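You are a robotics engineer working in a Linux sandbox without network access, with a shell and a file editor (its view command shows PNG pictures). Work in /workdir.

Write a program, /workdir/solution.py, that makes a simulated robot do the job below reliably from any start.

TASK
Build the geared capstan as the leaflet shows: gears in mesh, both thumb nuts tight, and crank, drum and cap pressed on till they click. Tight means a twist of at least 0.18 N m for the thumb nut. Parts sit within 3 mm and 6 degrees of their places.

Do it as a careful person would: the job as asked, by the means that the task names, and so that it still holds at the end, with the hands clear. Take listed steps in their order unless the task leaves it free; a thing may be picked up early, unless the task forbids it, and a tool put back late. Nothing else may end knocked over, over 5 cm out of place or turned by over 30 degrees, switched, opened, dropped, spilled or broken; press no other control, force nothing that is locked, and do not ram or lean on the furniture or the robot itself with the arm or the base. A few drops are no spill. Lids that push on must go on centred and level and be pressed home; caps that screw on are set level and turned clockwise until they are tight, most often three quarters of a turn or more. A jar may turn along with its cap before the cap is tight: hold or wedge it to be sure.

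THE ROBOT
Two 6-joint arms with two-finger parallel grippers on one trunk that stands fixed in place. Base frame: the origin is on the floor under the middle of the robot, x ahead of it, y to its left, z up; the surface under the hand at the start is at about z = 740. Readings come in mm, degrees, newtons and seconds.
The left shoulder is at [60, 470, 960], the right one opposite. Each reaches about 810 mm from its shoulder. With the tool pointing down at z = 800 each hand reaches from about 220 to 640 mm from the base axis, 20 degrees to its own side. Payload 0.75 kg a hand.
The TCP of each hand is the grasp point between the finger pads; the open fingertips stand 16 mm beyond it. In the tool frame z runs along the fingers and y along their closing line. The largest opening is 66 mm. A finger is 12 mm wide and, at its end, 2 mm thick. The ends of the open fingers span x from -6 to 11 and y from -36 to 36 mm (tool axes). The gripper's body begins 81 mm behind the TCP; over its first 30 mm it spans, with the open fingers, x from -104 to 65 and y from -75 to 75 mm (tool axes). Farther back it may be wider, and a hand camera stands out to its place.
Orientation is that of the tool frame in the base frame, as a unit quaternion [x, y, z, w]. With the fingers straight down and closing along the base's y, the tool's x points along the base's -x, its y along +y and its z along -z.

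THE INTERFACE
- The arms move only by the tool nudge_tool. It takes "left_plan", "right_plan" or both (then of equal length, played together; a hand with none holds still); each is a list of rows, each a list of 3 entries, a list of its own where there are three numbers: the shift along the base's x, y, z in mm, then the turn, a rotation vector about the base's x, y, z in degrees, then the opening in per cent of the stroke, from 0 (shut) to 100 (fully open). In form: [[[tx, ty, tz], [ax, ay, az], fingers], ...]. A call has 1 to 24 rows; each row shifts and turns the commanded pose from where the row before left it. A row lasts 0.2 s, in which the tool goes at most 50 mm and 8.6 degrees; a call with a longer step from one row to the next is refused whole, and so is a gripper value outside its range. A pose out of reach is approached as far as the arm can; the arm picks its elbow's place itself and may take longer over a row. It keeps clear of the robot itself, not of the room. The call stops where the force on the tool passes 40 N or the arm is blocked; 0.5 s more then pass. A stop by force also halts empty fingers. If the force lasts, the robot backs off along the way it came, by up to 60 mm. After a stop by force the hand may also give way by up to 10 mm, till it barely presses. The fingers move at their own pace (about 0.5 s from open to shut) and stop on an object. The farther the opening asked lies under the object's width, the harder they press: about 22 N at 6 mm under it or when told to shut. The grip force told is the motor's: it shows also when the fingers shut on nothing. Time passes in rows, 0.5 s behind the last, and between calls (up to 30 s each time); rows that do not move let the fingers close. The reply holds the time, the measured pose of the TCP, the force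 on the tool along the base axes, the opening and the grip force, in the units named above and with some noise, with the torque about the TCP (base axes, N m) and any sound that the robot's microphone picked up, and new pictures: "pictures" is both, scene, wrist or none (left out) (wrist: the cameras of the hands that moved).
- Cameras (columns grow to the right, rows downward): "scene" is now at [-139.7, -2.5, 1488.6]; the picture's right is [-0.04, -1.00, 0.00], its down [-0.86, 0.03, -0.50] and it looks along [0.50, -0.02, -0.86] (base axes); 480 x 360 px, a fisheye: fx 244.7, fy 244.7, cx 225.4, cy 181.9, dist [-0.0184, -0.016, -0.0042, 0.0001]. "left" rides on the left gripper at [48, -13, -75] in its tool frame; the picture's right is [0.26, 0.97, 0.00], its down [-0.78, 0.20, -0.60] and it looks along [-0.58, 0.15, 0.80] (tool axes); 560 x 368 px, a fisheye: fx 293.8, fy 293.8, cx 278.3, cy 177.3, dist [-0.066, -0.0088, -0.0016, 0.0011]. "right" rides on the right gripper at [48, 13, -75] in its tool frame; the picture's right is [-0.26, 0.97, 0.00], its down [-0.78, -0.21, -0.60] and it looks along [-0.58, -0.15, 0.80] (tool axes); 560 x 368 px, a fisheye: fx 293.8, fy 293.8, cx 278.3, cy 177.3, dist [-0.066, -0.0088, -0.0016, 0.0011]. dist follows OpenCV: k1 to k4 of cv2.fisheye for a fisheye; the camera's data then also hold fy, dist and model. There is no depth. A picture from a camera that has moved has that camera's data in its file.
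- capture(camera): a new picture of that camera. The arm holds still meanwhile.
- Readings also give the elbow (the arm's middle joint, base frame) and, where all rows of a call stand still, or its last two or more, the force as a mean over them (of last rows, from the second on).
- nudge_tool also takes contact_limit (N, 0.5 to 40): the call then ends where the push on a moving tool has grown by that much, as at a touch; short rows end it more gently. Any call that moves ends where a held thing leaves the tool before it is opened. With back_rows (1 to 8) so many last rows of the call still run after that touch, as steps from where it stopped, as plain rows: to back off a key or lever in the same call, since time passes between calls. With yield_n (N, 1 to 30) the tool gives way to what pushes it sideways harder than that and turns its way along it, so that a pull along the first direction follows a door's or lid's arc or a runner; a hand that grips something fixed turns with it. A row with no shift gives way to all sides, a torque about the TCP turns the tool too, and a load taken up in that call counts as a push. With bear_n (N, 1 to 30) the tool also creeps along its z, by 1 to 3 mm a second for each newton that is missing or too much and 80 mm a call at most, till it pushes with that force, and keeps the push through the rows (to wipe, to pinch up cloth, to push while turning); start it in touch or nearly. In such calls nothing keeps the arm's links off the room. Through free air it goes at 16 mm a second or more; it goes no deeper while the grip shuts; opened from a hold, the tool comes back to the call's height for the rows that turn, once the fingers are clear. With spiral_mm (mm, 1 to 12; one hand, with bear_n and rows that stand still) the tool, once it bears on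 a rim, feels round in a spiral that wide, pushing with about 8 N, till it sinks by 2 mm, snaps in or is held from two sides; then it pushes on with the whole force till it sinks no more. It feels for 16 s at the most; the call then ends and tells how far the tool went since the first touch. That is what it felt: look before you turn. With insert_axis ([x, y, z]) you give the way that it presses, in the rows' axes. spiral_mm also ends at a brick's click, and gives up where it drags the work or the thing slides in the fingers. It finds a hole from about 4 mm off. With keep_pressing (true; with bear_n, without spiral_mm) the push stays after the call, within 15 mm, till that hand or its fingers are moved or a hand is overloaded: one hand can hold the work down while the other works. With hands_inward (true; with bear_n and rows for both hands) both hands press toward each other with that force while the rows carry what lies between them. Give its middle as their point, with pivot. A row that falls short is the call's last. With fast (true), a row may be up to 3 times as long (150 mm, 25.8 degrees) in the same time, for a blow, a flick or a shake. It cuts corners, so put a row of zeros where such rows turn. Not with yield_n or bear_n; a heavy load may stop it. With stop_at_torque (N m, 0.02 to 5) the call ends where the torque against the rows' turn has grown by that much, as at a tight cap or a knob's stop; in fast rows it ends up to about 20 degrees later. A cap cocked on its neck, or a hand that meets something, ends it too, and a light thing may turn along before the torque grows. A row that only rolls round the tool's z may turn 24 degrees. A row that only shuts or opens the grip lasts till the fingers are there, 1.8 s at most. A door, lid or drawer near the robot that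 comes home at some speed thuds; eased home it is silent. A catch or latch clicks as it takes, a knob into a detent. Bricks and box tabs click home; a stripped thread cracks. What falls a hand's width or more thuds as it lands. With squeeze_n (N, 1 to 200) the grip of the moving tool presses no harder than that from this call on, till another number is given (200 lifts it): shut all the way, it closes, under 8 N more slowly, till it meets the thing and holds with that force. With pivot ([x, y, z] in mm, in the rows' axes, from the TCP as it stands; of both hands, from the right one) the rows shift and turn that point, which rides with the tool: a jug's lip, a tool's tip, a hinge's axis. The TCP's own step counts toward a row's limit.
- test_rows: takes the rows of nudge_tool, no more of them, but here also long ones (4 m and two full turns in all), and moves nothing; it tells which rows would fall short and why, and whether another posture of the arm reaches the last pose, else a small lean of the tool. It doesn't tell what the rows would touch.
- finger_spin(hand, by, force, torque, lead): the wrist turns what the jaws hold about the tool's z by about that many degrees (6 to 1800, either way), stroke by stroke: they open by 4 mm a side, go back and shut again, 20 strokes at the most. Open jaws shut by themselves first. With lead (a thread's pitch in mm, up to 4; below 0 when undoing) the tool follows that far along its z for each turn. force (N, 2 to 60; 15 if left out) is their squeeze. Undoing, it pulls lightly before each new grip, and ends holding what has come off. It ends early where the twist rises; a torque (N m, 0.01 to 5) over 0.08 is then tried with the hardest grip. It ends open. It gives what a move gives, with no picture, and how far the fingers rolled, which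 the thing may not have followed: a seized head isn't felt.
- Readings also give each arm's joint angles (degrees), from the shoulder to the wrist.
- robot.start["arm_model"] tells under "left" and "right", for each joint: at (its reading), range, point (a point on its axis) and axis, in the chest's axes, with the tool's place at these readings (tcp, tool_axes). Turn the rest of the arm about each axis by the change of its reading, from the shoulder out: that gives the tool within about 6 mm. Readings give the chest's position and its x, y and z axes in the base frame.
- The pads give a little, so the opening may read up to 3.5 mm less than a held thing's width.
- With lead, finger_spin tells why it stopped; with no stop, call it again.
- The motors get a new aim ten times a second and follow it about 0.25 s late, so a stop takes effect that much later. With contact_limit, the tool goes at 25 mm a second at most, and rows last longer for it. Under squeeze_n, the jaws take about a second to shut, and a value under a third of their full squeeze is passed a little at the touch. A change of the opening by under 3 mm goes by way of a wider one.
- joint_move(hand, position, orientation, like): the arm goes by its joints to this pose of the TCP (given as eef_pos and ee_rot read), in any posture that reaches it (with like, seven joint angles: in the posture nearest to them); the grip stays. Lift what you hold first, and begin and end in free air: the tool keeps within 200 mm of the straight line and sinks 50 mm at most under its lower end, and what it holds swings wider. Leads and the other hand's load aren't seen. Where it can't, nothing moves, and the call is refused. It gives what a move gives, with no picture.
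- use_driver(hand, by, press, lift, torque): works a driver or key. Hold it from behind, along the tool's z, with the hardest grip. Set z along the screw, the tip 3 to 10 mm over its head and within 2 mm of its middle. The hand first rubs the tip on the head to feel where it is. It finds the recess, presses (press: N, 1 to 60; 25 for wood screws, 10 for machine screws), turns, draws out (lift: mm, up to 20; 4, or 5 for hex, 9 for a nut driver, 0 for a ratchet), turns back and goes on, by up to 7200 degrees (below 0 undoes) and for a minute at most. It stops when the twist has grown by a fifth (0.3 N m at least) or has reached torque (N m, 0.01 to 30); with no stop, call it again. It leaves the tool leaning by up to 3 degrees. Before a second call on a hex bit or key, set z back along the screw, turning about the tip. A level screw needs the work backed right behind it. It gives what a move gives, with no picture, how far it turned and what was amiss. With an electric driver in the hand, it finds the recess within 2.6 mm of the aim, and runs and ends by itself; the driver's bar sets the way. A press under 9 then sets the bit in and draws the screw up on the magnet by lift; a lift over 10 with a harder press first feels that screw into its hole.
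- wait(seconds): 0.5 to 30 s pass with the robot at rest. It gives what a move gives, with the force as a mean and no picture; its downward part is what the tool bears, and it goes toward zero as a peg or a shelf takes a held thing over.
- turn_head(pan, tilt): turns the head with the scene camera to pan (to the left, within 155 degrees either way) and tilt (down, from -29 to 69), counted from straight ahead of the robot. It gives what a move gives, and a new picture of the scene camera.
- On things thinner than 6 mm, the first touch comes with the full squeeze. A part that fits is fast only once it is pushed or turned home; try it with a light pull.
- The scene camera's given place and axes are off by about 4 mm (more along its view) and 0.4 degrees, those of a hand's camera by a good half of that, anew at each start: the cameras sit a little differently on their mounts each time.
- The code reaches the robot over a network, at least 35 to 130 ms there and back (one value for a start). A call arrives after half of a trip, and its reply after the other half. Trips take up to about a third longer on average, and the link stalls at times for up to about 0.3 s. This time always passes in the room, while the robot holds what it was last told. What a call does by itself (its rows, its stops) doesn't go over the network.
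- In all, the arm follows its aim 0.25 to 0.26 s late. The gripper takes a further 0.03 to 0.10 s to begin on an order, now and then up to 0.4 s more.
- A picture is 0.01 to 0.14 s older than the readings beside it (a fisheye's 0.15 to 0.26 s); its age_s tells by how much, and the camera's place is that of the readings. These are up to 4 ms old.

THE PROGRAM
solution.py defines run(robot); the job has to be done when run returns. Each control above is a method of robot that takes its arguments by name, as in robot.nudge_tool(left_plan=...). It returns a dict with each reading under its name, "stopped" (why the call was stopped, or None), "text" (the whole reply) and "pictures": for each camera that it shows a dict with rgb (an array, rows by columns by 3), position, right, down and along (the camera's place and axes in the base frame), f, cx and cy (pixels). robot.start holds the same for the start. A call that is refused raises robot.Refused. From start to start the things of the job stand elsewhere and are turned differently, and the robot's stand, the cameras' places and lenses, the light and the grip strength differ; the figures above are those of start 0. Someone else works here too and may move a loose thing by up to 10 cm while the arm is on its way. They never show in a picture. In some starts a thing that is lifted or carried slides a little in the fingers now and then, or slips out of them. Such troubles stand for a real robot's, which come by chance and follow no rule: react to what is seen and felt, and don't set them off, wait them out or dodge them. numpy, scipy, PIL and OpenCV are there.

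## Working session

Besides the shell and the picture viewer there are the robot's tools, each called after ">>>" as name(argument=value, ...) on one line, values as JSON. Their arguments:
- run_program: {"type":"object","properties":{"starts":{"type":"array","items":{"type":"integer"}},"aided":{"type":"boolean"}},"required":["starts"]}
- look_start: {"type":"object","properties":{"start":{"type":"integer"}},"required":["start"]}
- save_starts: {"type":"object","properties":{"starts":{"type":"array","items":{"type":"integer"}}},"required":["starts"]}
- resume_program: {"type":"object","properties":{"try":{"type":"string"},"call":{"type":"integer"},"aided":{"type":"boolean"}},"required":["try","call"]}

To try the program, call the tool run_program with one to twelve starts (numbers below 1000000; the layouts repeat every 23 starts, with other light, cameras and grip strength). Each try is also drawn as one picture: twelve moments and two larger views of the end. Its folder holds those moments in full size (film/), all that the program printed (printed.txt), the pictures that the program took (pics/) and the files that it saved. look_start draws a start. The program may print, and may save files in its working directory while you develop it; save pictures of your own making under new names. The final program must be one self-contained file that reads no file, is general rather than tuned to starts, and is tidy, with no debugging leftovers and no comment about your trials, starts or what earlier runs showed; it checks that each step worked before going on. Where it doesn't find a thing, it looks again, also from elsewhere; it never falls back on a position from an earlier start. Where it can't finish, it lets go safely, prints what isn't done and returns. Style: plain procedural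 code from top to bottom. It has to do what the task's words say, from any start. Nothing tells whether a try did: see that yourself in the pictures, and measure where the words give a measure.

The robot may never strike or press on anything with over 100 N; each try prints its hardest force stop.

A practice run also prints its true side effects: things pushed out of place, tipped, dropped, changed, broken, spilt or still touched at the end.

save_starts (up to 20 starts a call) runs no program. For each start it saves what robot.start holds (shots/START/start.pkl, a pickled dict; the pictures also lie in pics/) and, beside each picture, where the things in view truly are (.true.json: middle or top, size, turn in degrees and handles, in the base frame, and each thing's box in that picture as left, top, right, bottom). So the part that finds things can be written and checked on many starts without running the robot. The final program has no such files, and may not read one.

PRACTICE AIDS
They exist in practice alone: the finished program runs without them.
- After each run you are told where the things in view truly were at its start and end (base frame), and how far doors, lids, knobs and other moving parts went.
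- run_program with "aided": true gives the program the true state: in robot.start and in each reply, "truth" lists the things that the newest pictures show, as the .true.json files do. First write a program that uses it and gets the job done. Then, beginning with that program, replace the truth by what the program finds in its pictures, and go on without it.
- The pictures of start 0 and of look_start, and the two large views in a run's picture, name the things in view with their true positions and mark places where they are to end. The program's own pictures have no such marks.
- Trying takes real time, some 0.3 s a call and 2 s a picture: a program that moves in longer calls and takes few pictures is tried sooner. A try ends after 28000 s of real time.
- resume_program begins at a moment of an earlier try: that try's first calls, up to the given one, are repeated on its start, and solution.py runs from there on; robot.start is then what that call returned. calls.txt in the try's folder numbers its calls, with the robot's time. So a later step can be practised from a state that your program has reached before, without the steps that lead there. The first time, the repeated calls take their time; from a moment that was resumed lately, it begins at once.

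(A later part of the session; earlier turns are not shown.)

```bash
cd /workdir; cat src/30_shapes.py src/40_sight.py src/42_colour.py src/45_travel.py
```

```text
# ---------------------------------------------------------------- shapes

def solid(rings, rim=False, boxy=False):
    """A solid from its level outlines, foot first; with rim, its top stands out from its side.

    Its columns (middle, half sides, rounding, top) stand for it when clearance is reckoned.
    """
    fine, columns = [rings[0]], []
    for low, high in zip(rings, rings[1:]):
        count = int(np.ceil((high[0, 2] - low[0, 2]) / 1.5))
        fine += list(np.linspace(low, high, max(count, 1) + 1)[1:])
        both = np.vstack([low, high])[:, :2]
        half = np.ptp(both, axis=0) / 2
        if count:
            columns.append([*(both.min(axis=0) + half), *(half * boxy), half.max() * (not boxy),
                            high[0, 2]])
    rings = np.array(fine)
    ahead = np.roll(rings, -1, axis=1)
    return Record(rings=rings, ahead=ahead, middles=(rings[:-1] + ahead[1:]) / 2, rim=rim,
                  normals=np.cross(ahead[1:] - rings[:-1], rings[1:] - ahead[:-1]), columns=columns)


def turned(*profile, at=(0, 0), rim=False):
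    """A round solid from (radius, height) or, for a gear's rim, (radius, height, teeth)."""
    toothed = any(len(level) > 2 for level in profile)
    sides = 192 if toothed else 48 if profile[0][0] > 5 else 24
    angles = np.arange(sides) * 2 * np.pi / sides
    rings = []
    for radius, height, *teeth in profile:
        cut = np.zeros(sides)
        if teeth:
            pitch = 2 * np.pi / teeth[0]
            cut = np.interp(np.abs(wrapped(angles, pitch)) / pitch, *TOOTH)
        rings.append(outward(angles) * (radius - cut)[:, None] + [*at, height])
    return solid(rings, rim)


def hole(radius, height, y=0):
    return turned((radius, height), at=(0, y), rim=True)


def block(*profile, slant=0, rim=False):
    """A solid from rectangles (half x, half y, height), which may move along x with height."""
    corners = np.array([[1, -1, 0], [1, 1, 0], [-1, 1, 0], [-1, -1, 0], [1, -1, 0]])
    square = np.vstack([np.linspace(start, end, count, endpoint=False)
                        for start, end, count in zip(corners, corners[1:], (80, 24, 80, 24))])
    return solid([square * [half_x, half_y, 0] + [slant * height, 0, height]
                  for half_x, half_y, height in profile], rim, True)


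def silhouette(shape, eye):
    """Middles and vectors of the edges that part a shape's front from its back."""
    middles, vectors = [], []
    for piece in shape:
        facing = (np.sum((eye - piece.middles) * piece.normals, axis=-1) > 0).astype(int)
        top = np.full(piece.rings.shape[1], int(eye[2] > piece.rings[-1, 0, 2]))
        level = np.diff(np.vstack([0 * top, facing, top]), axis=0)
        if piece.rim:
            level[-1] = top
        upright = np.roll(facing, 1, axis=1) - facing
        for sense, start, end in ((level, piece.rings, piece.ahead),
                                  (upright, piece.rings[:-1], piece.rings[1:])):
            edge = sense != 0
            middles.append((start[edge] + end[edge]) / 2)
            vectors.append((end[edge] - start[edge]) * sense[edge][:, None])
    return np.vstack(middles), np.vstack(vectors)


TOOTH = (0.1, 0.3), (0, 4.1)
PLATE_TOP = 12.0
PINS = {100: 69.5, 54: 47.3, 18: 52.3, -18: 52.3, -54: 47.3, -100: 69.5}
WHEEL = (25.6, 0, 24), (25.6, 8.5, 24)
DOUBLE_GEAR = [turned(*WHEEL, (13.6, 8.5, 12), (13.6, 20.5, 12)), hole(2.95, 20.5)]
SHAPES = {
    "bedplate": [block((42, 120, 3.4), (42, 120, 10.2), (40.2, 118.2, PLATE_TOP))] + [
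        turned((2.85, PLATE_TOP), (2.85, top - 1), (2.2, top), at=(0, y))
        for y, top in PINS.items()],
    "leaflet": [block(*((97 - 0.362 * z, 210, z) for z in np.linspace(0, 265, 14)), slant=0.14)],
    "short spacer": [turned((7.4, 0), (7.4, 11), rim=True), hole(2.95, 11)],
    "long spacer": [turned((7.4, 0), (7.4, 22), rim=True), hole(2.95, 22)],
    "pinion": [turned((13.6, 0, 12), (13.6, 8.7, 12), (7.8, 8.7), (7.8, 43.5), (3.8, 43.5),
                      (3.8, 51.8), (2.8, 52.8))],
    "blue gear": DOUBLE_GEAR,
    "yellow gear": DOUBLE_GEAR,
    "output gear": [turned(*WHEEL, (7.8, 8.5), (7.8, 21.3), (3.8, 21.3), (3.8, 29.8), (2.8, 30.8))],
    "pillar": [turned((7.8, 0), (7.8, 33.7)), hole(2.95, 33.7)],
    "bridge bar": [block((15, 116, 0), (15, 116, 8.8), rim=True)] + [
        hole(8.6 if abs(y) == 54 else 3.55, 8.8, y) for y in PINS],
    "thumb nut": [turned((12.5, 0), (13, 1), (13, 13.8)), hole(3.1, 13.8)],
    "crank": [turned((19.8, 0), (19.8, 11.4)),
              turned((4, 11.4), (5.7, 26.4), (3.7, 29), at=(12.8, 0))],
    "drum": [turned((18.9, 0), (18.9, 9), (11.3, 14), (11.3, 25), (16.85, 29.7), (16.85, 38),
                    (2.95, 38), (2.95, 45), (2.2, 46))],
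    "cap": [turned((11, 0), (11, 4.5), (10.2, 8.5), (8, 12), (4.6, 14.5), (1, 15.5))],
}


# ---------------------------------------------------------------- pictures

# A finger in the tool frame, y counted from its pad: convex pieces, and edges that stand out.
FINGER = [np.array(corners) for corners in (
    [[7, 0, 16], [-1.7, 0, 16], [8.2, 2.3, 16], [-1.7, 2.3, 16], [20.3, 28.3, -44.3],
     [8, 2, -39.3], [-26, 6.9, -51.3], [-26, 28, -51.3], [17, 5, -49.3]],
    [[x, y, z] for y in (8.4, 23) for x, z in ((24.8, -61.7), (29.6, -59.7), (31.6, -54.9),
                                                (29.6, -50.1), (24.8, -48.1), (8, -44.3))],
    [[-26, 6.9, -51.3], [-26, 28, -51.3], [26.2, 8.4, -59.3], [26.2, 23, -59.3],
     [26.2, 8.4, -84], [26.2, 23, -84], [-26, 26.7, -74.3], [-26, 23, -74.3]])]
FINGER_EDGES = [((6.37, 0.27, 16.15), (-1.73, 0.18, 16.0), 0.2, 0.8),
                ((-1.73, 0.18, 16.0), (-26.04, 6.93, -51.3), 0.05, 0.8),
                ((20.26, 28.27, -44.3), (8.2, 2.29, 15.7), 0.5, 0.9)]


def new_view(picture, frame):
    """A picture from a camera with this pose; blind marks the pixels that show nothing."""
    image = cv2.GaussianBlur(picture["rgb"].astype(np.float32), (0, 0), 0.7)
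    middle = np.array([picture["cx"], picture["cy"]])
    rows, columns = np.indices(image.shape[:2])
    blind = np.hypot(columns - middle[0], rows - middle[1]) > 0.95 * picture["f"]
    blind[:3] = blind[-3:] = blind[:, :3] = blind[:, -3:] = True
    return Record(image=image, frame=frame, focal=picture["f"], middle=middle, blind=blind,
                  bending=np.r_[picture["dist"][::-1], 1])


def hand_view(arm, picture):
    view = new_view(picture, true_tool(arm) @ arm.mount)
    view.arm, view.joints, view.rim = arm, arm.joints, view.blind
    view.gap = max(arm.width, 0)
    mask_fingers(view)
    return view


def mask_fingers(view):
    mask = np.zeros(view.rim.shape, np.uint8)
    for piece, side in product(FINGER, (-1, 1)):
        points = carry(inverse(view.arm.mount), (piece + [0, view.gap / 2, 0]) * [1, side, 1])
        points[:, 2] = np.maximum(points[:, 2], 0.5)
        flat = (points[:, :2] / points[:, 2:]).astype(np.float32)
        hull = points[cv2.convexHull(flat, returnPoints=False)[:, 0]]
        border = np.linspace(hull, np.roll(hull, -1, axis=0), 8, endpoint=False, axis=1)
        fill(mask, through_lens(view, border.reshape(-1, 3)), 1)
    view.blind = view.rim | (cv2.dilate(mask, np.ones((7, 7), np.uint8)) > 0)


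def through_lens(view, points):
    off_axis = np.hypot(points[..., 0], points[..., 1]) + 1e-9
    angle = np.arctan2(off_axis, points[..., 2])
    bent = np.polyval(view.bending, np.minimum(angle, 1.3) ** 2) * angle
    return points[..., :2] * (view.focal * bent / off_axis)[..., None] + view.middle


def project(view, points):
    return through_lens(view, (points - view.frame[:3, 3]) @ view.frame[:3, :3])


def at_height(view, pixels, height):
    """Where the rays of these pixels meet a level plane; far off if they do not."""
    flat = (np.asarray(pixels, float) - view.middle) / view.focal
    angle = bent = length(flat)
    for _ in range(6):
        angle = bent / np.polyval(view.bending, np.minimum(angle, 1.3) ** 2)
    rays = np.concatenate([unit(flat) * np.sin(angle)[..., None], np.cos(angle)[..., None]], -1)
    rays = rays @ view.frame[:3, :3].T
    eye = view.frame[:3, 3]
    return eye + rays * ((height - eye[2]) / np.minimum(rays[..., 2:], -1e-3))


def fill(canvas, pixels, value):
    cv2.fillPoly(canvas, [np.round(pixels * 8).astype(np.int32)], value, cv2.LINE_8, 3)


def pick(layer, pixels):
    """A layer's values at the nearest pixels."""
    columns, rows = np.moveaxis(np.round(pixels).astype(int), -1, 0)
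    return layer[np.clip(rows, 0, layer.shape[0] - 1), np.clip(columns, 0, layer.shape[1] - 1)]


def height_map(view, things):
    """For each pixel, the height at which its ray first meets one of the things."""
    rings = []
    for thing in things:
        for piece in SHAPES[thing.name]:
            points = carry(thing.frame, piece.rings)
            rings += zip(points[..., 2].mean(axis=1), project(view, points))
    heights = np.full(view.blind.shape, -np.inf, np.float32)
    for height, pixels in sorted(rings, key=lambda ring: ring[0]):
        if height < view.frame[2, 3]:
            fill(heights, pixels, height)
    return heights


def edge_pixels(view, points, vectors):
    """Pixels, outward normals and lengths of edges in the picture."""
    pixels = project(view, points)
    along = (project(view, points + 0.1 * vectors) - pixels) * 10
    return pixels, unit(along[:, ::-1] * [-1, 1]), length(along)


def seen_from(view, frame):
    return Record(**{**vars(view), "frame": frame})


def outline(view, thing, cover=None):
    """The thing's edges that show, in its own frame; cover is the height map of the others."""
    local = seen_from(view, inverse(thing.frame) @ view.frame)
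    points, vectors = silhouette(SHAPES[thing.name], local.frame[:3, 3])
    pixels, normals, lengths = edge_pixels(local, points, vectors)
    own = height_map(local, [Record(name=thing.name, frame=pose())])
    shows = (lengths > 0.05) & (pick(own, pixels + 2 * normals) < points[:, 2] + 0.5)
    if cover is not None:
        shows &= (np.maximum(pick(cover, pixels + 2 * normals), pick(cover, pixels - 2 * normals))
                  < carry(thing.frame, points)[:, 2] + 1.5)
    return points[shows], vectors[shows]


def finger_outline(gap):
    points, vectors = [], []
    for (start, end, first, last), side in product(FINGER_EDGES, (-1, 1)):
        start, end = (np.array([start, end]) + [0, gap / 2, 0]) * [1, side, 1]
        count = int(length(end - start) * (last - first) / 1.5)
        points.append(start + np.linspace(first, last, count)[:, None] * (end - start))
        vectors.append(np.tile(1.5 * side * unit(end - start), (count, 1)))
    return np.vstack(points), np.vstack(vectors)


# ---------------------------------------------------------------- fitting outlines

def find_edges(view, pixels, normals, window, contrast=None):
    """How far along each normal the clearest edge lies, and how clear it is from 0 to 1."""
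    steps = np.arange(-window - 1.5, window + 1.6, 0.5)
    colours = 0
    for aside in (-0.7, 0.7):
        start = pixels + aside * normals[:, ::-1] * [-1, 1]
        where = (start[:, None] + normals[:, None] * steps[:, None]).astype(np.float32)
        colours = colours + cv2.remap(view.image, where, None, cv2.INTER_LINEAR,
                                      borderMode=cv2.BORDER_REPLICATE) / 2
    slopes = (colours[:, 4:] - colours[:, :-4]) / 2
    slopes = length(slopes) if contrast is None else slopes @ contrast
    before, here, after = slopes[:, :-2], slopes[:, 1:-1], slopes[:, 2:]
    offsets = steps[3:-3] + 0.25 * (before - after) / np.minimum(before - 2 * here + after, -1e-6)
    clearness = np.clip(1 - 4 / np.maximum(here, 1e-6), 0, 1) * (here >= np.maximum(before, after))
    best = np.arange(len(pixels)), np.argmax(clearness * here / (1 + (steps[3:-3] / window) ** 2), 1)
    return np.where(clearness[best] > 0, offsets[best], 0), clearness[best]


def pixel_effects(view, points, normals, origin):
    """How each edge moves along its normal as the thing shifts, and turns about the origin."""
    pixels = project(view, points)
    shifts = np.stack([np.sum((project(view, points + 0.01 * axis) - pixels) * normals, 1) * 100
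                       for axis in np.eye(3)], 1)
    return np.hstack([shifts, np.cross(points - origin, shifts)])


def fit_edges(view, frame, edges_at, expected, covariance, windows, blind, contrast=None):
    """Draws a frame's edges onto those of the picture, with a prior about the expected frame.

    A seventh unknown is how much the picture swells the outline.  The result tells the frame,
    the share of the edges in sight that was found, their length, and the picture's evidence.
    """
    prior = np.diag(np.r_[np.zeros(6), 1 / 0.25 ** 2])
    prior[:6, :6] = np.linalg.inv(covariance)
    swell = 0.0
    for window in windows:
        points, vectors = edges_at(frame)
        pixels, normals, lengths = edge_pixels(view, carry(frame, points), vectors @ frame[:3, :3].T)
        free = ~(pick(blind, pixels + 2 * normals) | pick(blind, pixels - 2 * normals))
        if free.sum() < 6:
            return Record(frame=frame, found=0.0, extent=0.0)
        points, pixels, normals, lengths = points[free], pixels[free], normals[free], lengths[free]
        offsets, clearness = find_edges(view, pixels, normals, window, contrast)
        seen = pixels + offsets[:, None] * normals
        worth = clearness * ~pick(blind, seen) * np.minimum(lengths, 6) / 6 / 0.35 ** 2
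        for tolerance in np.maximum(np.array([0.5, 0.3, 0.2, 0.2]) * window, 0.5):
            placed = carry(frame, points)
            misses = np.sum((seen - project(view, placed)) * normals, 1) - swell
            effects = np.c_[pixel_effects(view, placed, normals, frame[:3, 3]), np.ones(len(seen))]
            weighted = effects.T * worth / (1 + (misses / tolerance) ** 2) ** 2
            evidence, pull = weighted @ effects, weighted @ misses
            step = np.linalg.solve(evidence + prior,
                                   pull - prior @ np.r_[step_between(expected, frame), swell])
            frame, swell = nudged(frame, step), swell + step[6]
    hits = (np.abs(misses) < 0.9) & (clearness > 0.2)
    return Record(frame=frame, found=np.average(hits, weights=lengths), extent=lengths.sum(),
                  evidence=evidence[:6, :6], swell=swell, misses=misses, seen=seen, hits=hits)


def edge_layers(view, blur):
    """For eight directions, how much each pixel looks like an edge with that normal."""
    image = cv2.GaussianBlur(view.image, (0, 0), blur)
    right, down = (cv2.Sobel(image, cv2.CV_32F, *order, scale=(1 + blur) / 12)
                   for order in ((1, 0), (0, 1)))
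    whole = np.sum(right ** 2 + down ** 2, -1)
    layers = []
    for across, up, _ in outward(np.arange(8) * np.pi / 8):
        part = np.sum((float(across) * right + float(up) * down) ** 2, -1)
        layers.append((part / (whole + 1e-3)) ** 3 * part / (part + 60))
    layers = np.stack(layers, -1)
    layers[view.blind] = 0.25
    return layers


def level_shifts(reach, stride):
    ticks = np.arange(-(reach // stride), reach // stride + 1) * stride
    return np.array([(x, y, 0) for x in ticks for y in ticks if np.hypot(x, y) <= reach])


def search(view, thing, layers, reach, stride, turns=(0,), cover=None):
    """The score and pose of the thing, shifted and turned so that it meets the most edges."""
    shifts, best = level_shifts(reach, stride), (-1, thing.frame)
    for angle in turns:
        frame = nudged(thing.frame, np.r_[0, 0, 0, angle * UP])
        points, vectors = outline(view, Record(name=thing.name, frame=frame), cover)
        if len(points) < 6:
            continue
        points = carry(frame, points)
        _, normals, lengths = edge_pixels(view, points, vectors @ frame[:3, :3].T)
        chosen = np.searchsorted(np.cumsum(lengths), np.linspace(0, lengths.sum(), 82)[1:-1])
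        heading = np.round(np.arctan2(*normals[chosen].T[::-1]) * 8 / np.pi).astype(int) % 8
        values = pick(layers, project(view, points[chosen] + shifts[:, None]))
        scores = values[:, np.arange(len(chosen)), heading].mean(axis=1)
        if scores.max() > best[0]:
            best = scores.max(), nudged(frame, np.r_[shifts[scores.argmax()], 0, 0, 0])
    return best


# ---------------------------------------------------------------- colours

HIDDEN, WOOD, DARK, PALE, BLUE, GREEN, YELLOW, ORANGE, RED = range(9)
# Hues against the wood: the colour, its range of angles and its least strength.
HUES = [(BLUE, 100, 170, 0.5), (GREEN, 170, 230, 0.3), (YELLOW, 230, 293, 0.25),
        (ORANGE, 293, 335, 0.35), (RED, 335, 390, 0.35)]


def rays_on_table(view):
    rows, columns = np.indices(view.blind.shape)
    return at_height(view, np.stack([columns, rows], -1), TABLE)


def tints(image):
    """Brightness, redness and blueness, as logarithms."""
    red, green, blue = np.moveaxis(np.log(image + 6), -1, 0)
    return np.stack([(red + green + blue) / 3, red - green, blue - green], -1)


def against_wood(view, table):
    """Each pixel's tints less those of the wood around it."""
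    tint = tints(view.image)
    off = tint - np.median(tint[table], axis=0)
    wood = table & (length(off[..., 1:]) < 0.1) & (off[..., 0] > -0.9)
    for blur in (0.035 * view.focal, 0.018 * view.focal):
        small = cv2.resize(np.dstack([tint, np.ones(wood.shape)]) * wood[..., None], None,
                           fx=0.25, fy=0.25, interpolation=cv2.INTER_AREA)
        small = cv2.GaussianBlur(small, (0, 0), blur) + cv2.GaussianBlur(small, (0, 0), 6 * blur) / 100
        sums = cv2.resize(small, wood.shape[::-1])
        off = tint - sums[..., :3] / (sums[..., 3:] + 1e-9)
        wood = table & (length(off[..., 1:]) < 0.08) & (np.abs(off[..., 0]) < 0.3)
    return off


def colours_of(view, table):
    """Sorts the pixels that show the table, or a thing before it, by colour."""
    if table.sum() < 500:
        return np.full(table.shape, HIDDEN)
    light, red, blue = np.moveaxis(against_wood(view, table), -1, 0)
    colours = np.where((blue - red > 0.14) | (light > 0.28), PALE, WOOD)
    colours[light < -0.7] = DARK
    hue, strength = (np.arctan2(blue, red) / DEG - 30) % 360 + 30, np.hypot(red, blue)
    for colour, low, high, least in HUES:
        colours[(hue > low) & (hue <= high) & (strength > least)] = colour
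    return np.where(table, colours, HIDDEN)


def grown(mask, steps):
    """A mask made wider by so many pixels, or narrower if that is below zero."""
    disc = cv2.getStructuringElement(cv2.MORPH_ELLIPSE, (2 * abs(steps) + 1,) * 2)
    return (cv2.dilate if steps > 0 else cv2.erode)(mask.astype(np.uint8), disc) > 0


def patches(mask, least):
    """The rows and columns of each connected patch of at least so many pixels."""
    count, numbers, stats, _ = cv2.connectedComponentsWithStats(mask.astype(np.uint8))
    return [np.nonzero(numbers == number) for number in range(1, count)
            if stats[number, cv2.CC_STAT_AREA] >= least]


# ---------------------------------------------------------------- keeping clear

# The hand behind its fingers, as boxes in the left tool's frame: rail, cameras and wrist.
HAND_BOXES = [((-30, -76, -112), (30, 76, -80)), ((-105, -27, -145), (-30, 27, -92)),
              ((30, -28, -102), (66, 2, -73)), ((-34, -34, -230), (34, 34, -112))]
BODY_POINTS = np.array([point for low, high in HAND_BOXES for point in product(*(
    np.linspace(a, b, int((b - a) / step) + 2) for a, b, step in zip(low, high, (16, 16, 40))))])
FINGER_POINTS = np.vstack([np.linspace(FINGER[0][a], FINGER[0][b], 12) for a, b in
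                           ((0, 8), (1, 6), (2, 4), (3, 7), (2, 7), (4, 7))] + FINGER[1:])
STAND = (30, 0, 1, 0, 150, 570, 8, 841)  # the slab that carries the arms, as a column


def hand_points(arm, opening, holding=True):
    """Points all over the hand and what it holds, in the tool frame."""
    finger = FINGER_POINTS + [0, opening / 2, 0]
    points = [finger, finger * [1, -1, 1], BODY_POINTS * [1, arm.side, 1]]
    if arm.held and holding:
        points.append(carry(arm.grip, skin(arm.held)))
    return np.vstack(points)


def skin(thing):
    """Points around a thing, in its own frame."""
    rings = SHAPES[thing.name][0].rings
    return rings[::6, ::max(rings.shape[1] // 50, 2)].reshape(-1, 3)


def obstacles(job, *except_for):
    """The columns of all that stands about: middle, heading, half sides, rounding and top."""
    tops = cv2.dilate(job.clutter, np.ones((2, 2)), anchor=(0, 0))[::2, ::2]
    columns = [STAND] + [(x + CELL / 2, y + CELL / 2, 1, 0, CELL, CELL, 1, TABLE + top)
                         for (x, y, _), top in zip(GRID[::2, ::2][tops > 0], tops[tops > 0])]
    carried = [arm.held for arm in job.arms]
    for thing in job.things:
        if thing.frame is None or any(thing is other for other in (*except_for, *carried)):
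            continue
        for piece in SHAPES[thing.name]:
            for x, y, *size, top in piece.columns:
                middle = carry(thing.frame, [x, y, top])
                columns.append((*middle[:2], *unit(thing.frame[:2, 0]), *size, middle[2]))
    columns = np.array(columns)
    for thing in except_for:
        columns = columns[length(columns[:, :2] - thing.frame[:2, 3]) > 1]
    return columns


def clearance(points, columns, most=30):
    """The least distance from the points to the columns."""
    low, high = points.min(axis=0), points.max(axis=0)
    gaps = length(np.maximum(np.maximum(low[:2] - columns[:, :2], columns[:, :2] - high[:2]), 0))
    near = np.maximum(gaps - length(columns[:, 4:6]) - columns[:, 6], low[2] - columns[:, 7]) < most
    x, y, cosine, sine, half_x, half_y, rounding, top = columns[near].T[..., None]
    x, y = points[:, 0] - x, points[:, 1] - y
    aside = np.hypot(np.maximum(np.abs(cosine * x + sine * y) - half_x, 0),
                     np.maximum(np.abs(cosine * y - sine * x) - half_y, 0)) - rounding
    return np.maximum(aside, points[:, 2] - top).min(initial=most)


def drawn_in(arm, tool, height, distance):
    """The pose at another height, this much nearer to the shoulder, or more to be in reach."""
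    inward = unit(np.r_[arm.shoulder[:2] - tool[:2, 3], 0])
    for shift in np.arange(distance, distance + 200, 8):
        result = pose(np.r_[tool[:2, 3], height] + shift * inward, tool[:3, :3])
        if reaches(arm, result):
            break
    return result


def travel(job, arm, goal):
    """Takes the tool up, across and down to a true pose, on the lowest way that is clear."""
    start, columns = true_tool(arm), obstacles(job)
    points = hand_points(arm, max(arm.width, arm.opening))
    ends = [clearance(carry(tool, points), columns) for tool in (start, goal)]
    ways = []
    for distance, rise in product((0, 70, 140), (110, 150, 200, 260, 320)):
        height = max(TABLE + rise, min(start[2, 3], goal[2, 3]))
        up, over = (drawn_in(arm, tool, max(height, tool[2, 3]), distance) for tool in (start, goal))
        first, last = readings_for(arm, up), readings_for(arm, over)
        count = int(np.max(np.abs(last - first) / [4, 4, 6, 6, 6, 7.5]) / DEG) + 1
        legs = (line(arm, start, up, 25), list(np.linspace(first, last, count + 1)[1:]),
                line(arm, over, goal, 25))
        needs = min(ends[0] - 3, 15), min(min(ends) + 10, 22), min(ends[1] - 3, 15)
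        spare = min(clearance(carry(true_tool(arm, joints), points), columns) - need
                    for leg, need in zip(legs, needs) for joints in leg)
        ways.append((spare, sum(legs, [])))
        if spare >= 0:
            break
    spare, path = max(ways, key=lambda way: way[0])
    if spare < -8:
        raise Trouble(f"the {arm.name} arm finds no clear way")
    steer(job, arm, path)


def rest_pose(arm):
    """A pose on the hand's own side, out of the other's way and of the head camera's view."""
    return pose(arm.shoulder + [210, -30 * arm.side, 70], tool_axes(0))


def park(job, arm):
    if length(step_between(true_tool(arm), rest_pose(arm))[:3]) > 40:
        travel(job, arm, rest_pose(arm))
```

```bash
cd /workdir; cat src/47_scene.py src/50_calibrate.py src/60_measure.py src/65_survey.py
```

```text
# ---------------------------------------------------------------- the table, from the head

CELL = 5
GRID = np.stack(np.meshgrid(np.arange(100, 950, CELL), np.arange(-700, 800, CELL), TABLE,
                            indexing="ij"), -1)[:, :, 0]


def cells_of(spots):
    """Columns and rows on the grid."""
    return ((spots - GRID[0, 0]) / CELL)[..., 1::-1]


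def find_oblong(filled, name):
    """The pose at which a flat thing best covers filled cells (1) amid bare ones (-1)."""
    half_x, half_y = SHAPES[name][0].columns[0][2:4]
    offsets = np.moveaxis(np.indices((61, 61)) - 30, 0, -1) * CELL
    best = -np.inf, None
    for yaw in np.arange(-90, 90, 3) * DEG:
        beyond = np.max(np.abs(offsets @ turn(yaw * UP)[:2, :2]) - [half_x, half_y], -1)
        inside, around = beyond < 0, (beyond > 6) & (beyond < 22)
        scores = cv2.filter2D(filled.astype(np.float32), -1,
                              inside / inside.sum() - around / around.sum()) / 2
        if scores.max() > best[0]:
            best = scores.max(), on_table(*GRID.reshape(-1, 3)[scores.argmax(), :2], yaw)
    return best


def head_view(job, pan, tilt):
    picture = call(job, "turn_head", pan=pan, tilt=tilt)["pictures"]["scene"]
    axes = np.transpose([picture[axis] for axis in ("right", "down", "along")])
    return new_view(picture, pose(picture["position"], Rotation.from_matrix(axes).as_matrix()))


def best_stretch(gains):
    """The slice of a list that has the greatest sum."""
    sums = np.r_[0, np.cumsum(gains)]
    end = np.argmax(sums - np.minimum.accumulate(sums))
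    return slice(np.argmin(sums[:end + 1]), end)


def table_cells(view):
    """The cells of the table top: the rectangle that is mostly wood."""
    tint = tints(cv2.remap(view.image, project(view, GRID).astype(np.float32), None,
                           cv2.INTER_LINEAR))
    ahead = (np.abs(GRID[..., 0] - 450) < 150) & (np.abs(GRID[..., 1]) < 400)
    off = cv2.GaussianBlur(tint, (0, 0), 1) - np.median(tint[ahead], axis=0)
    wood = (length(off[..., 1:]) < 0.09) & (off[..., 0] > -0.5)
    table = np.zeros(wood.shape, bool)
    table[best_stretch(wood[:, ahead.any(axis=0)].mean(axis=1) - 0.15),
          best_stretch(wood[ahead.any(axis=1)].mean(axis=0) - 0.25)] = True
    return grown(table, 2)


def read_scene(job):
    """Finds the table, the bedplate and the leaflet behind it with the head's camera."""
    for pan, tilt in ((8, 55), (20, 62), (-5, 48)):
        view = head_view(job, pan, tilt)
        job.table = table_cells(view)
        colours = colours_of(view, ~view.blind & pick(job.table, cells_of(rays_on_table(view))))
        seen = pick(colours, project(view, GRID + 8 * UP))
        score, job.plate.frame = find_oblong(np.isin(seen, (DARK, PALE, BLUE)) * 1.0 - (seen == WOOD),
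                                             "bedplate")
        job.note("scene", score, job.plate.frame[:2, 3], yaw_of(job.plate.frame) / DEG)
        if score > 0.7:
            break
    else:
        raise Trouble("the bedplate is not to be seen")
    doubt = spread((6, 6, 0.1), (0.01, 0.01, 3))
    job.plate.frame = fit_thing(view, job.plate, doubt, (3, 2), contrast=PLATE_CONTRAST).frame
    leaflet = job.leaflet
    leaflet.frame = job.plate.frame @ pose((280, 0, 0))
    leaflet.frame = search(view, leaflet, edge_layers(view, 1.5), 150, 6,
                           np.arange(-12, 13, 3) * DEG)[1]
    leaflet.frame = fit_thing(view, leaflet, doubt, (4, 2.5)).frame
    view.colours = colours
    job.overview = view


# ---------------------------------------------------------------- calibration

PLATE_CONTRAST = np.array([1, 0, -0.4])
# Views of the plate: the hand's yaw, lean ahead and lean aside, and the camera's height.
PLATE_VIEWS = [(0, 0, 0, 270), (45, 10, 12, 230), (0, 25, 0, 190), (-45, 10, -12, 230),
               (-70, 0, 0, 200), (-20, 0, 0, 190), (30, 0, 0, 190)]


def look(job, arm):
    reply = play(job, arm, [row(arm)], pictures="wrist")
    return hand_view(arm, reply["pictures"][arm.name])


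def spread(shift, rotation):
    return np.diag(np.r_[np.broadcast_to(shift, 3), np.broadcast_to(rotation, 3) * DEG] ** 2)


def camera_doubt(view, frame, shift, rotation):
    """The covariance that doubt about the camera's pose gives to a frame in its picture."""
    lever = np.eye(6)
    lever[:3, 3:] = np.cross(np.eye(3), frame[:3, 3] - view.frame[:3, 3]).T
    return lever @ spread(shift, rotation) @ lever.T


def fit_thing(view, thing, covariance, windows, cover=None, expected=None, contrast=None):
    return fit_edges(view, thing.frame,
                     lambda frame: outline(view, Record(name=thing.name, frame=frame), cover),
                     thing.frame if expected is None else expected,
                     covariance, windows, view.blind, contrast)


def calibrate_mount(view):
    """Finds where the camera sits on its hand, from the open fingers in its picture."""
    arm, edges = view.arm, finger_outline(view.gap)
    tool = true_tool(arm, view.joints)
    fit = fit_edges(view, tool, lambda _: edges, tool, spread(3, 0.3), (14, 8, 4, 2), view.rim,
                    np.full(3, 0.6))
    if fit.found > 0.8:
        arm.mounts.append(step_between(arm.mount_as_built, inverse(fit.frame) @ view.frame))
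        arm.mount = nudged(arm.mount_as_built, np.median(arm.mounts, axis=0))
        view.frame = tool @ arm.mount
        mask_fingers(view)


def fit_plate_from_afar(view, plate):
    """Fits the plate to a picture whose camera may be far from where it is thought to be."""
    doubt = camera_doubt(view, plate.frame, 12, 4)
    layers, fits = edge_layers(view, 3), []
    for rise in (0, 18, -18):
        guess = Record(name=plate.name, frame=raised(plate.frame, rise))
        guess.frame = search(view, guess, layers, 64, 4, np.arange(-12, 13, 3) * DEG)[1]
        guess.frame = fit_thing(view, guess, doubt, (30, 20, 12, 6, 3), expected=plate.frame,
                                contrast=PLATE_CONTRAST).frame
        fits.append(fit_thing(view, guess, doubt, (2, 1.5), expected=plate.frame))
        if fits[-1].found > 0.8:
            break
    return max(fits, key=lambda fit: fit.found)


def solve_errors(job, sightings, first_guess):
    """Sets the arms' errors and the plate's place so that all sightings agree."""
    def misses(unknowns):
        job.plate.frame = on_table(*unknowns[:3])
        rows = [(unknowns[:3] - first_guess) / [6, 6, 1.5 * DEG]]
        for arm, error in zip(job.arms, unknowns[3:].reshape(2, -1)):
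            arm.error = error
            rows.append((error - ERROR_MEAN) / ERROR_SPREAD)
        for view, seen, weights in sightings:
            plate = true_tool(view.arm, view.joints) @ view.arm.mount @ seen
            miss = weights @ step_between(job.plate.frame, plate)
            rows.append(miss / (1 + miss @ miss / 20) ** 0.4)
        return np.concatenate(rows)

    start = np.r_[job.plate.frame[:2, 3], yaw_of(job.plate.frame),
                  np.ravel([arm.error for arm in job.arms])]
    misses(least_squares(misses, start, x_scale=np.r_[6, 6, DEG, ERROR_SPREAD, ERROR_SPREAD],
                         ftol=1e-4).x)


def viewpoint(arm, target, yaw, ahead, aside, height):
    """A tool pose that shows the target just below the fingertips, leaning as far as need be."""
    bearing = np.arctan2(*(target - arm.shoulder)[1::-1])
    for lean in np.arange(ahead, 60 * DEG, 4 * DEG):
        axes = turn(bearing * UP) @ turn(aside * X_AXIS - lean * Y_AXIS) @ tool_axes(yaw)
        sight = axes @ [-0.33, 0.08 * arm.side, 0.94]
        tool = pose(target + sight * height / sight[2] - axes @ arm.mount[:3, 3], axes)
        if sight[2] < -0.4 and reaches(arm, tool, 35 * DEG):
            return tool
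    return None


def calibrate(job):
    """Works out each arm's errors from pictures of the plate taken in different postures."""
    sightings, first_guess = [], np.r_[job.plate.frame[:2, 3], yaw_of(job.plate.frame)]
    for arm in job.arms:
        count = 0
        for yaw, ahead, aside, height in PLATE_VIEWS + PLATE_VIEWS[::-1]:
            goal = viewpoint(arm, job.plate.frame[:3, 3], arm.side * yaw * DEG, ahead * DEG,
                             arm.side * aside * DEG, height + 30 * (count == 0))
            if goal is None or count == len(PLATE_VIEWS):
                continue
            travel(job, arm, goal)
            view = look(job, arm)
            calibrate_mount(view)
            arm.sample = view
            fit = fit_plate_from_afar(view, job.plate)
            job.note("cal", arm.name, yaw, ahead, aside, "found", fit.found, fit.extent, "miss", step_between(job.plate.frame, fit.frame) / np.r_[1, 1, 1, DEG, DEG, DEG])
            if fit.found > 0.6 and fit.extent > 250:
                doubt = (np.linalg.inv(fit.evidence + np.linalg.inv(spread(30, 10))) * 2
                         + camera_doubt(view, fit.frame, 0.4, 0.12))
                sightings.append((view, inverse(view.frame) @ fit.frame,
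                                  np.linalg.cholesky(np.linalg.inv(doubt)).T))
                solve_errors(job, sightings, first_guess)
                count += 1
        if count < 3:
            raise Trouble(f"the {arm.name} hand's camera does not find the bedplate")
        park(job, arm)
    for view, _, _ in sightings:
        view.frame = true_tool(view.arm, view.joints) @ view.arm.mount
    return [view for view, _, _ in sightings]


# ---------------------------------------------------------------- measuring things

# For things that are not round: the range of turns to search through, and the step, in degrees.
TURNS = {"pinion": (30, 3), "blue gear": (30, 2.5), "yellow gear": (30, 2.5),
         "output gear": (15, 2.5), "crank": (360, 12), "bridge bar": (13.5, 1.5)}
COLOURS = {"short spacer": [PALE], "long spacer": [PALE], "pinion": [ORANGE], "blue gear": [BLUE],
           "yellow gear": [YELLOW], "output gear": [GREEN], "pillar": [DARK], "bridge bar": [PALE],
           "thumb nut": [YELLOW], "crank": [DARK, RED], "drum": [RED], "cap": [PALE, DARK]}


def placed(job):
    return [thing for thing in job.things if thing.frame is not None]


def fixtures(job):
    """The leaflet, the plate and what is built on it."""
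    return [job.leaflet, job.plate] + [part for part in job.parts if part.seat is not None]


def sort_colours(job, view):
    hidden = view.blind | grown(height_map(view, fixtures(job)) > 0, 3)
    view.colours = colours_of(view, ~hidden & pick(job.table, cells_of(rays_on_table(view))))
    view.unsure = grown(hidden, 10)
    return view


def inspect(job, arm):
    return sort_colours(job, look(job, arm))


def turns_of(thing):
    period, step = TURNS.get(thing.name, (1, 1))
    return np.arange(-(period // step // 2), period / step / 2) * step * DEG


def cover_for(job, view, thing):
    """The height map of the other things that may hide some of this one."""
    others = [other for other in job.things if other is not thing and other.frame is not None
              and length(other.frame[:2, 3] - thing.frame[:2, 3]) < 200]
    return height_map(view, others)


def inside_and_around(view, thing):
    inside = height_map(view, [thing]) > 0
    return inside, grown(inside, 7) & ~grown(inside, 2)


def likeness(view, thing):
    """From 0 to 1, how well the thing's colours fill its outline, with bare wood around it."""
    inside, around = (view.colours[mask] for mask in inside_and_around(view, thing))
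    share = np.isin(inside, COLOURS[thing.name]).sum() / (np.sum(inside != HIDDEN) + 10)
    bare = 1 - np.sum(around > WOOD) / (np.sum(around != HIDDEN) + 10)
    if thing.name == "cap":  # its flanks mirror the wood
        share = np.interp(share, (0, 0.33, 0.55, 1), (0, 0.9, 0.9, 0.3))
    return share * bare ** 3


def search_by_colour(view, thing, reach):
    """The thing's pose, shifted so that its outline best encloses a patch of its colours."""
    shifts, scores = level_shifts(reach, 1.5), 0
    middle = carry(thing.frame, skin(thing)).mean(axis=0)
    moves = project(view, middle + shifts) - project(view, middle)
    own = np.isin(view.colours, COLOURS[thing.name]) * 1.0 - (view.colours == WOOD)
    for sign, mask in zip((1, -1), inside_and_around(view, thing)):
        pixels = np.argwhere(mask)[::mask.sum() // 400 + 1, ::-1]
        scores += sign * pick(own, pixels + moves[:, None]).sum(axis=1) / (len(pixels) + 1)
    return nudged(thing.frame, np.r_[shifts[scores.argmax()], 0, 0, 0])


def locate(job, view, thing, reach):
    """Measures a thing that stands on the table within reach of where it is thought to be."""
    cover, turns, layers = cover_for(job, view, thing), turns_of(thing), edge_layers(view, 1)
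    guess = Record(name=thing.name, frame=on_table(*thing.frame[:2, 3], yaw_of(thing.frame)))
    starts, fits = [guess.frame], []
    if reach > 4:
        starts = [search_by_colour(view, guess, reach),
                  search(view, guess, edge_layers(view, 2), reach, 2, turns[::2], cover)[1]]
    for guess.frame in starts:
        guess.frame = search(view, guess, layers, min(reach, 3), 1, turns, cover)[1]
        fit = fit_thing(view, guess, spread((4, 4, 0.8), (0.3, 0.3, 4)), (4, 2.5, 1.5), cover)
        fit.score = fit.found * likeness(view, Record(name=thing.name, frame=fit.frame))
        fits.append(fit)
        if fit.score > 0.6:
            break
    return max(fits, key=lambda fit: fit.score)


def measure_held(job, view):
    """Measures how the part sits between the fingers, which centre it along their closing line."""
    arm = view.arm
    part, tool = arm.held, true_tool(arm)
    axes = np.kron(np.eye(2), tool[:3, :3])
    lever = np.eye(6)
    lever[:3, 3:] = np.cross(np.eye(3), part.frame[:3, 3] - carry(tool, [1, 0, 10])).T
    doubt = lever @ axes @ spread((1.5, 0.3, 1.5), (0.7, 3, 4)) @ axes.T @ lever.T
    return fit_thing(view, part, doubt, (8, 5, 3, 2, 1.5))


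def measure_plate(job, view):
    """Measures the plate from close by, where the arm's last errors then cancel out."""
    plate = job.plate
    cover = cover_for(job, view, plate)
    doubt = camera_doubt(view, plate.frame, 1, 0.25) + spread((1.5, 1.5, 0), (0, 0, 0.5))
    guess = Record(name=plate.name, frame=fit_thing(view, plate, doubt, (10, 5), cover,
                                                    contrast=PLATE_CONTRAST).frame)
    return fit_thing(view, guess, doubt, (2.5, 1.5), cover, expected=plate.frame)


# ---------------------------------------------------------------- finding the parts

CLUTTER_LEVELS = 4, 12, 20, 30, 42, 56, 75, 100, 140, 200, 270


def shows(view, spots):
    """Which spots the view has in plain sight, from near and from above."""
    rays = spots - view.frame[:3, 3]
    return (length(rays) < np.minimum(440, -1.75 * rays[..., 2])) & ~pick(view.unsure,
                                                                         project(view, spots))


def plan_views(job, spots, views):
    """Few poses from which, with the views at hand, each spot is seen from two places."""
    options, columns = [], obstacles(job)
    targets = spots[np.all(np.round(cells_of(spots)) % 12 == 0, axis=1)]
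    for arm in job.arms:
        blank = Record(**{**vars(arm.sample), "unsure": grown(arm.sample.blind, 18)})
        points = hand_points(arm, FULL_OPENING)
        for target, yaw in product(targets, np.array([-60, -15, 30]) * arm.side * DEG):
            tool = viewpoint(arm, target, yaw, 0, 0, 250)
            if tool is not None and clearance(carry(tool, points), columns) > 25:
                options.append((arm, tool, shows(seen_from(blank, tool @ arm.mount), spots)))
    wanted, plan = 2 - sum(shows(view, spots) for view in views) + np.zeros(len(spots)), []
    while options:
        gains = [np.maximum(wanted, 0) @ seen * (1 if arm is job.builder else 0.75)
                 for arm, _, seen in options]
        if max(gains) < 8:
            break
        arm, tool, seen = options[np.argmax(gains)]
        plan.append((arm, tool))
        wanted -= seen
        options = [option for option in options if length(option[1][:3, 3] - tool[:3, 3]) > 60]
    return plan


def look_around(job, region, views):
    """Adds to the views until they cover a region of the table."""
    spots = GRID[::4, ::4][region[::4, ::4]]
    behind = carry(inverse(job.leaflet.frame), spots)
    spots = spots[(behind[:, 0] < -110) | (np.abs(behind[:, 1]) > 230)]
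    spots = spots[np.any(np.abs(carry(inverse(job.plate.frame), spots))[:, :2] > [55, 133], axis=1)]
    plan = plan_views(job, spots, views)
    job.note("views", len(spots), [(arm.name, tool[:3, 3].round()) for arm, tool in plan])
    for arm in job.arms[::-1]:
        tools = [tool for user, tool in plan if user is arm]
        while tools:
            make_way(job, arm)
            arm.opening = FULL_OPENING
            here = true_tool(arm)[:3, 3]
            travel(job, arm, tools.pop(np.argmin([length(tool[:3, 3] - here) for tool in tools])))
            views.append(inspect(job, arm))


def weight_of(view, spots):
    return 1 / length(spots - view.frame[:3, 3]) ** 4


def map_clutter(job, views, region):
    """Notes as clutter what no known thing explains and the views do not see through."""
    unexplained = [np.where(grown(height_map(view, placed(job)) > 0, 5), HIDDEN, view.colours)
                   for view in views]
    standing = region & grown(job.table, -5)
    for level, top in zip(CLUTTER_LEVELS, CLUTTER_LEVELS[1:]):
        spots, votes = GRID[standing] + level * UP, 0
        for view, colours in zip(views, unexplained):
            seen = pick(colours, project(view, spots))
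            votes += weight_of(view, spots) * np.select([seen == HIDDEN, seen == WOOD], [0, -2], 1)
        if level == CLUTTER_LEVELS[0]:
            job.clutter[region] = 0
            standing[standing] = votes > 0
        else:
            broad = grown(grown(standing, -7), 10)[standing]
            standing[standing] = (votes > 0) | (votes == 0) & (broad | (level < 42))
        job.clutter[standing] = top


def seeds(views, name):
    """The places on the table at which the views show patches of a part's size and colour."""
    points = skin(Record(name=name))
    height = 0.4 * points[:, 2].max()
    area = 2 * points[:, 0].max() * min(np.ptp(points, axis=0)[1:].max(), 40)
    found = []
    for view in views:
        for rows, columns in patches(grown(view.colours == COLOURS[name][0], 1), 30):
            spot = at_height(view, [columns.mean(), rows.mean()], TABLE + height)
            size = len(rows) * (length(spot - view.frame[:3, 3]) / view.focal) ** 2 / area
            if 0.25 < size < 4 and shows(view, spot):
                found.append((weight_of(view, spot), spot))
    places = []
    for _, spot in sorted(found, key=lambda seed: -seed[0]):
        if all(length(spot - place) > 12 for place in places):
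            places.append(spot)
    return [on_table(*place[:2]) for place in places]


def bar_seed(views):
    votes, weights = 0, 1e-14
    for view in views:
        seen = pick(view.colours, project(view, GRID + 6 * UP))
        weight = weight_of(view, GRID) * (seen != HIDDEN)
        votes, weights = votes + weight * np.where(seen == PALE, 1, -1), weights + weight
    return find_oblong(votes / weights, "bridge bar")[1]


def judge(job, views, name, frame):
    """Fits a part to the nearest views of a place; its score is how well they bear it out."""
    guess = Record(name=name, frame=frame, score=0)
    views = sorted((view for view in views if shows(view, frame[:3, 3])),
                   key=lambda view: -weight_of(view, frame[:3, 3]))
    fits = [locate(job, view, guess, 12) for view in views[:4]]
    if fits:
        places = np.array([fit.frame[:3, 3] for fit in fits])
        sides = np.array([view.arm.side for view in views[:4]])
        apart = length(places - places[:, None]) / np.where(sides == sides[:, None], 4.5, 11)
        support = [fit.score for fit in fits] / (1 + apart ** 4)
        guess.frame = fits[support.sum(axis=1).argmax()].frame
        guess.score = support.sum(axis=1).max() / (len(fits) + 0.3)
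    return guess


def study_fixtures(job, views):
    """Places the leaflet better, and finds the plate's crank end by its yellow dot."""
    steps, dots = [np.zeros(6)], 0
    for view in views:
        guess = Record(name="leaflet", frame=search(view, job.leaflet, edge_layers(view, 3), 48, 4,
                                                    np.arange(-4, 5, 2) * DEG)[1])
        fit = fit_thing(view, guess, spread((5, 5, 0.5), (0.1, 0.1, 2)), (6, 3))
        if fit.found > 0.5 and fit.extent > 200:
            steps.append(step_between(job.leaflet.frame, fit.frame))
        ends = carry(job.plate.frame, [[-35, 80.5, PLATE_TOP], [35, -80.5, PLATE_TOP]])
        pixels = project(view, ends)
        if not pick(view.blind, pixels).any():
            dots += np.sign(np.diff(tints(pick(view.image, pixels))[:, 2])[0])
    job.leaflet.frame = nudged(job.leaflet.frame, np.median(steps, axis=0))
    job.crank_end = 1 if dots >= 0 else -1
    job.note("dots", dots)


def identify(job, views, region):
    """Gives a place to each loose part that has none or was thought to be in the region."""
    def within(frame):
        return pick(region, cells_of(frame[:3, 3]))

    wanted = [part for part in job.parts
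              if part.seat is None and (part.frame is None or within(part.frame))]
    for part in wanted:
        part.frame = None
    guesses = [judge(job, views, name, frame) for name in sorted({part.name for part in wanted})
               for frame in ([bar_seed(views)] if name == "bridge bar" else seeds(views, name))]
    for guess in sorted(guesses, key=lambda guess: -guess.score):
        part = next((part for part in wanted if part.name == guess.name and part.frame is None), None)
        if part and guess.score > 0.25 and all(
                length(other.frame[:2, 3] - guess.frame[:2, 3]) > 14 for other in placed(job)):
            part.frame = guess.frame
            job.note("is", part.name, guess.score, part.frame[:2, 3])


def survey(job, middle, radius, views=()):
    """Looks over the table around a place, and finds the parts and the clutter there."""
    region, views = job.table & (length(GRID - middle) < radius), list(views)
    look_around(job, region, views)
    identify(job, views, region)
    map_clutter(job, views + [job.overview], region)


def find(job, part, place):
    """Looks for a part near the place where it was, and then farther and farther off."""
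    for radius in (160, 320, 1000):
        survey(job, place, radius)
        if part.frame is not None:
            return
    raise Trouble(f"the {part.name} is not to be found")
```

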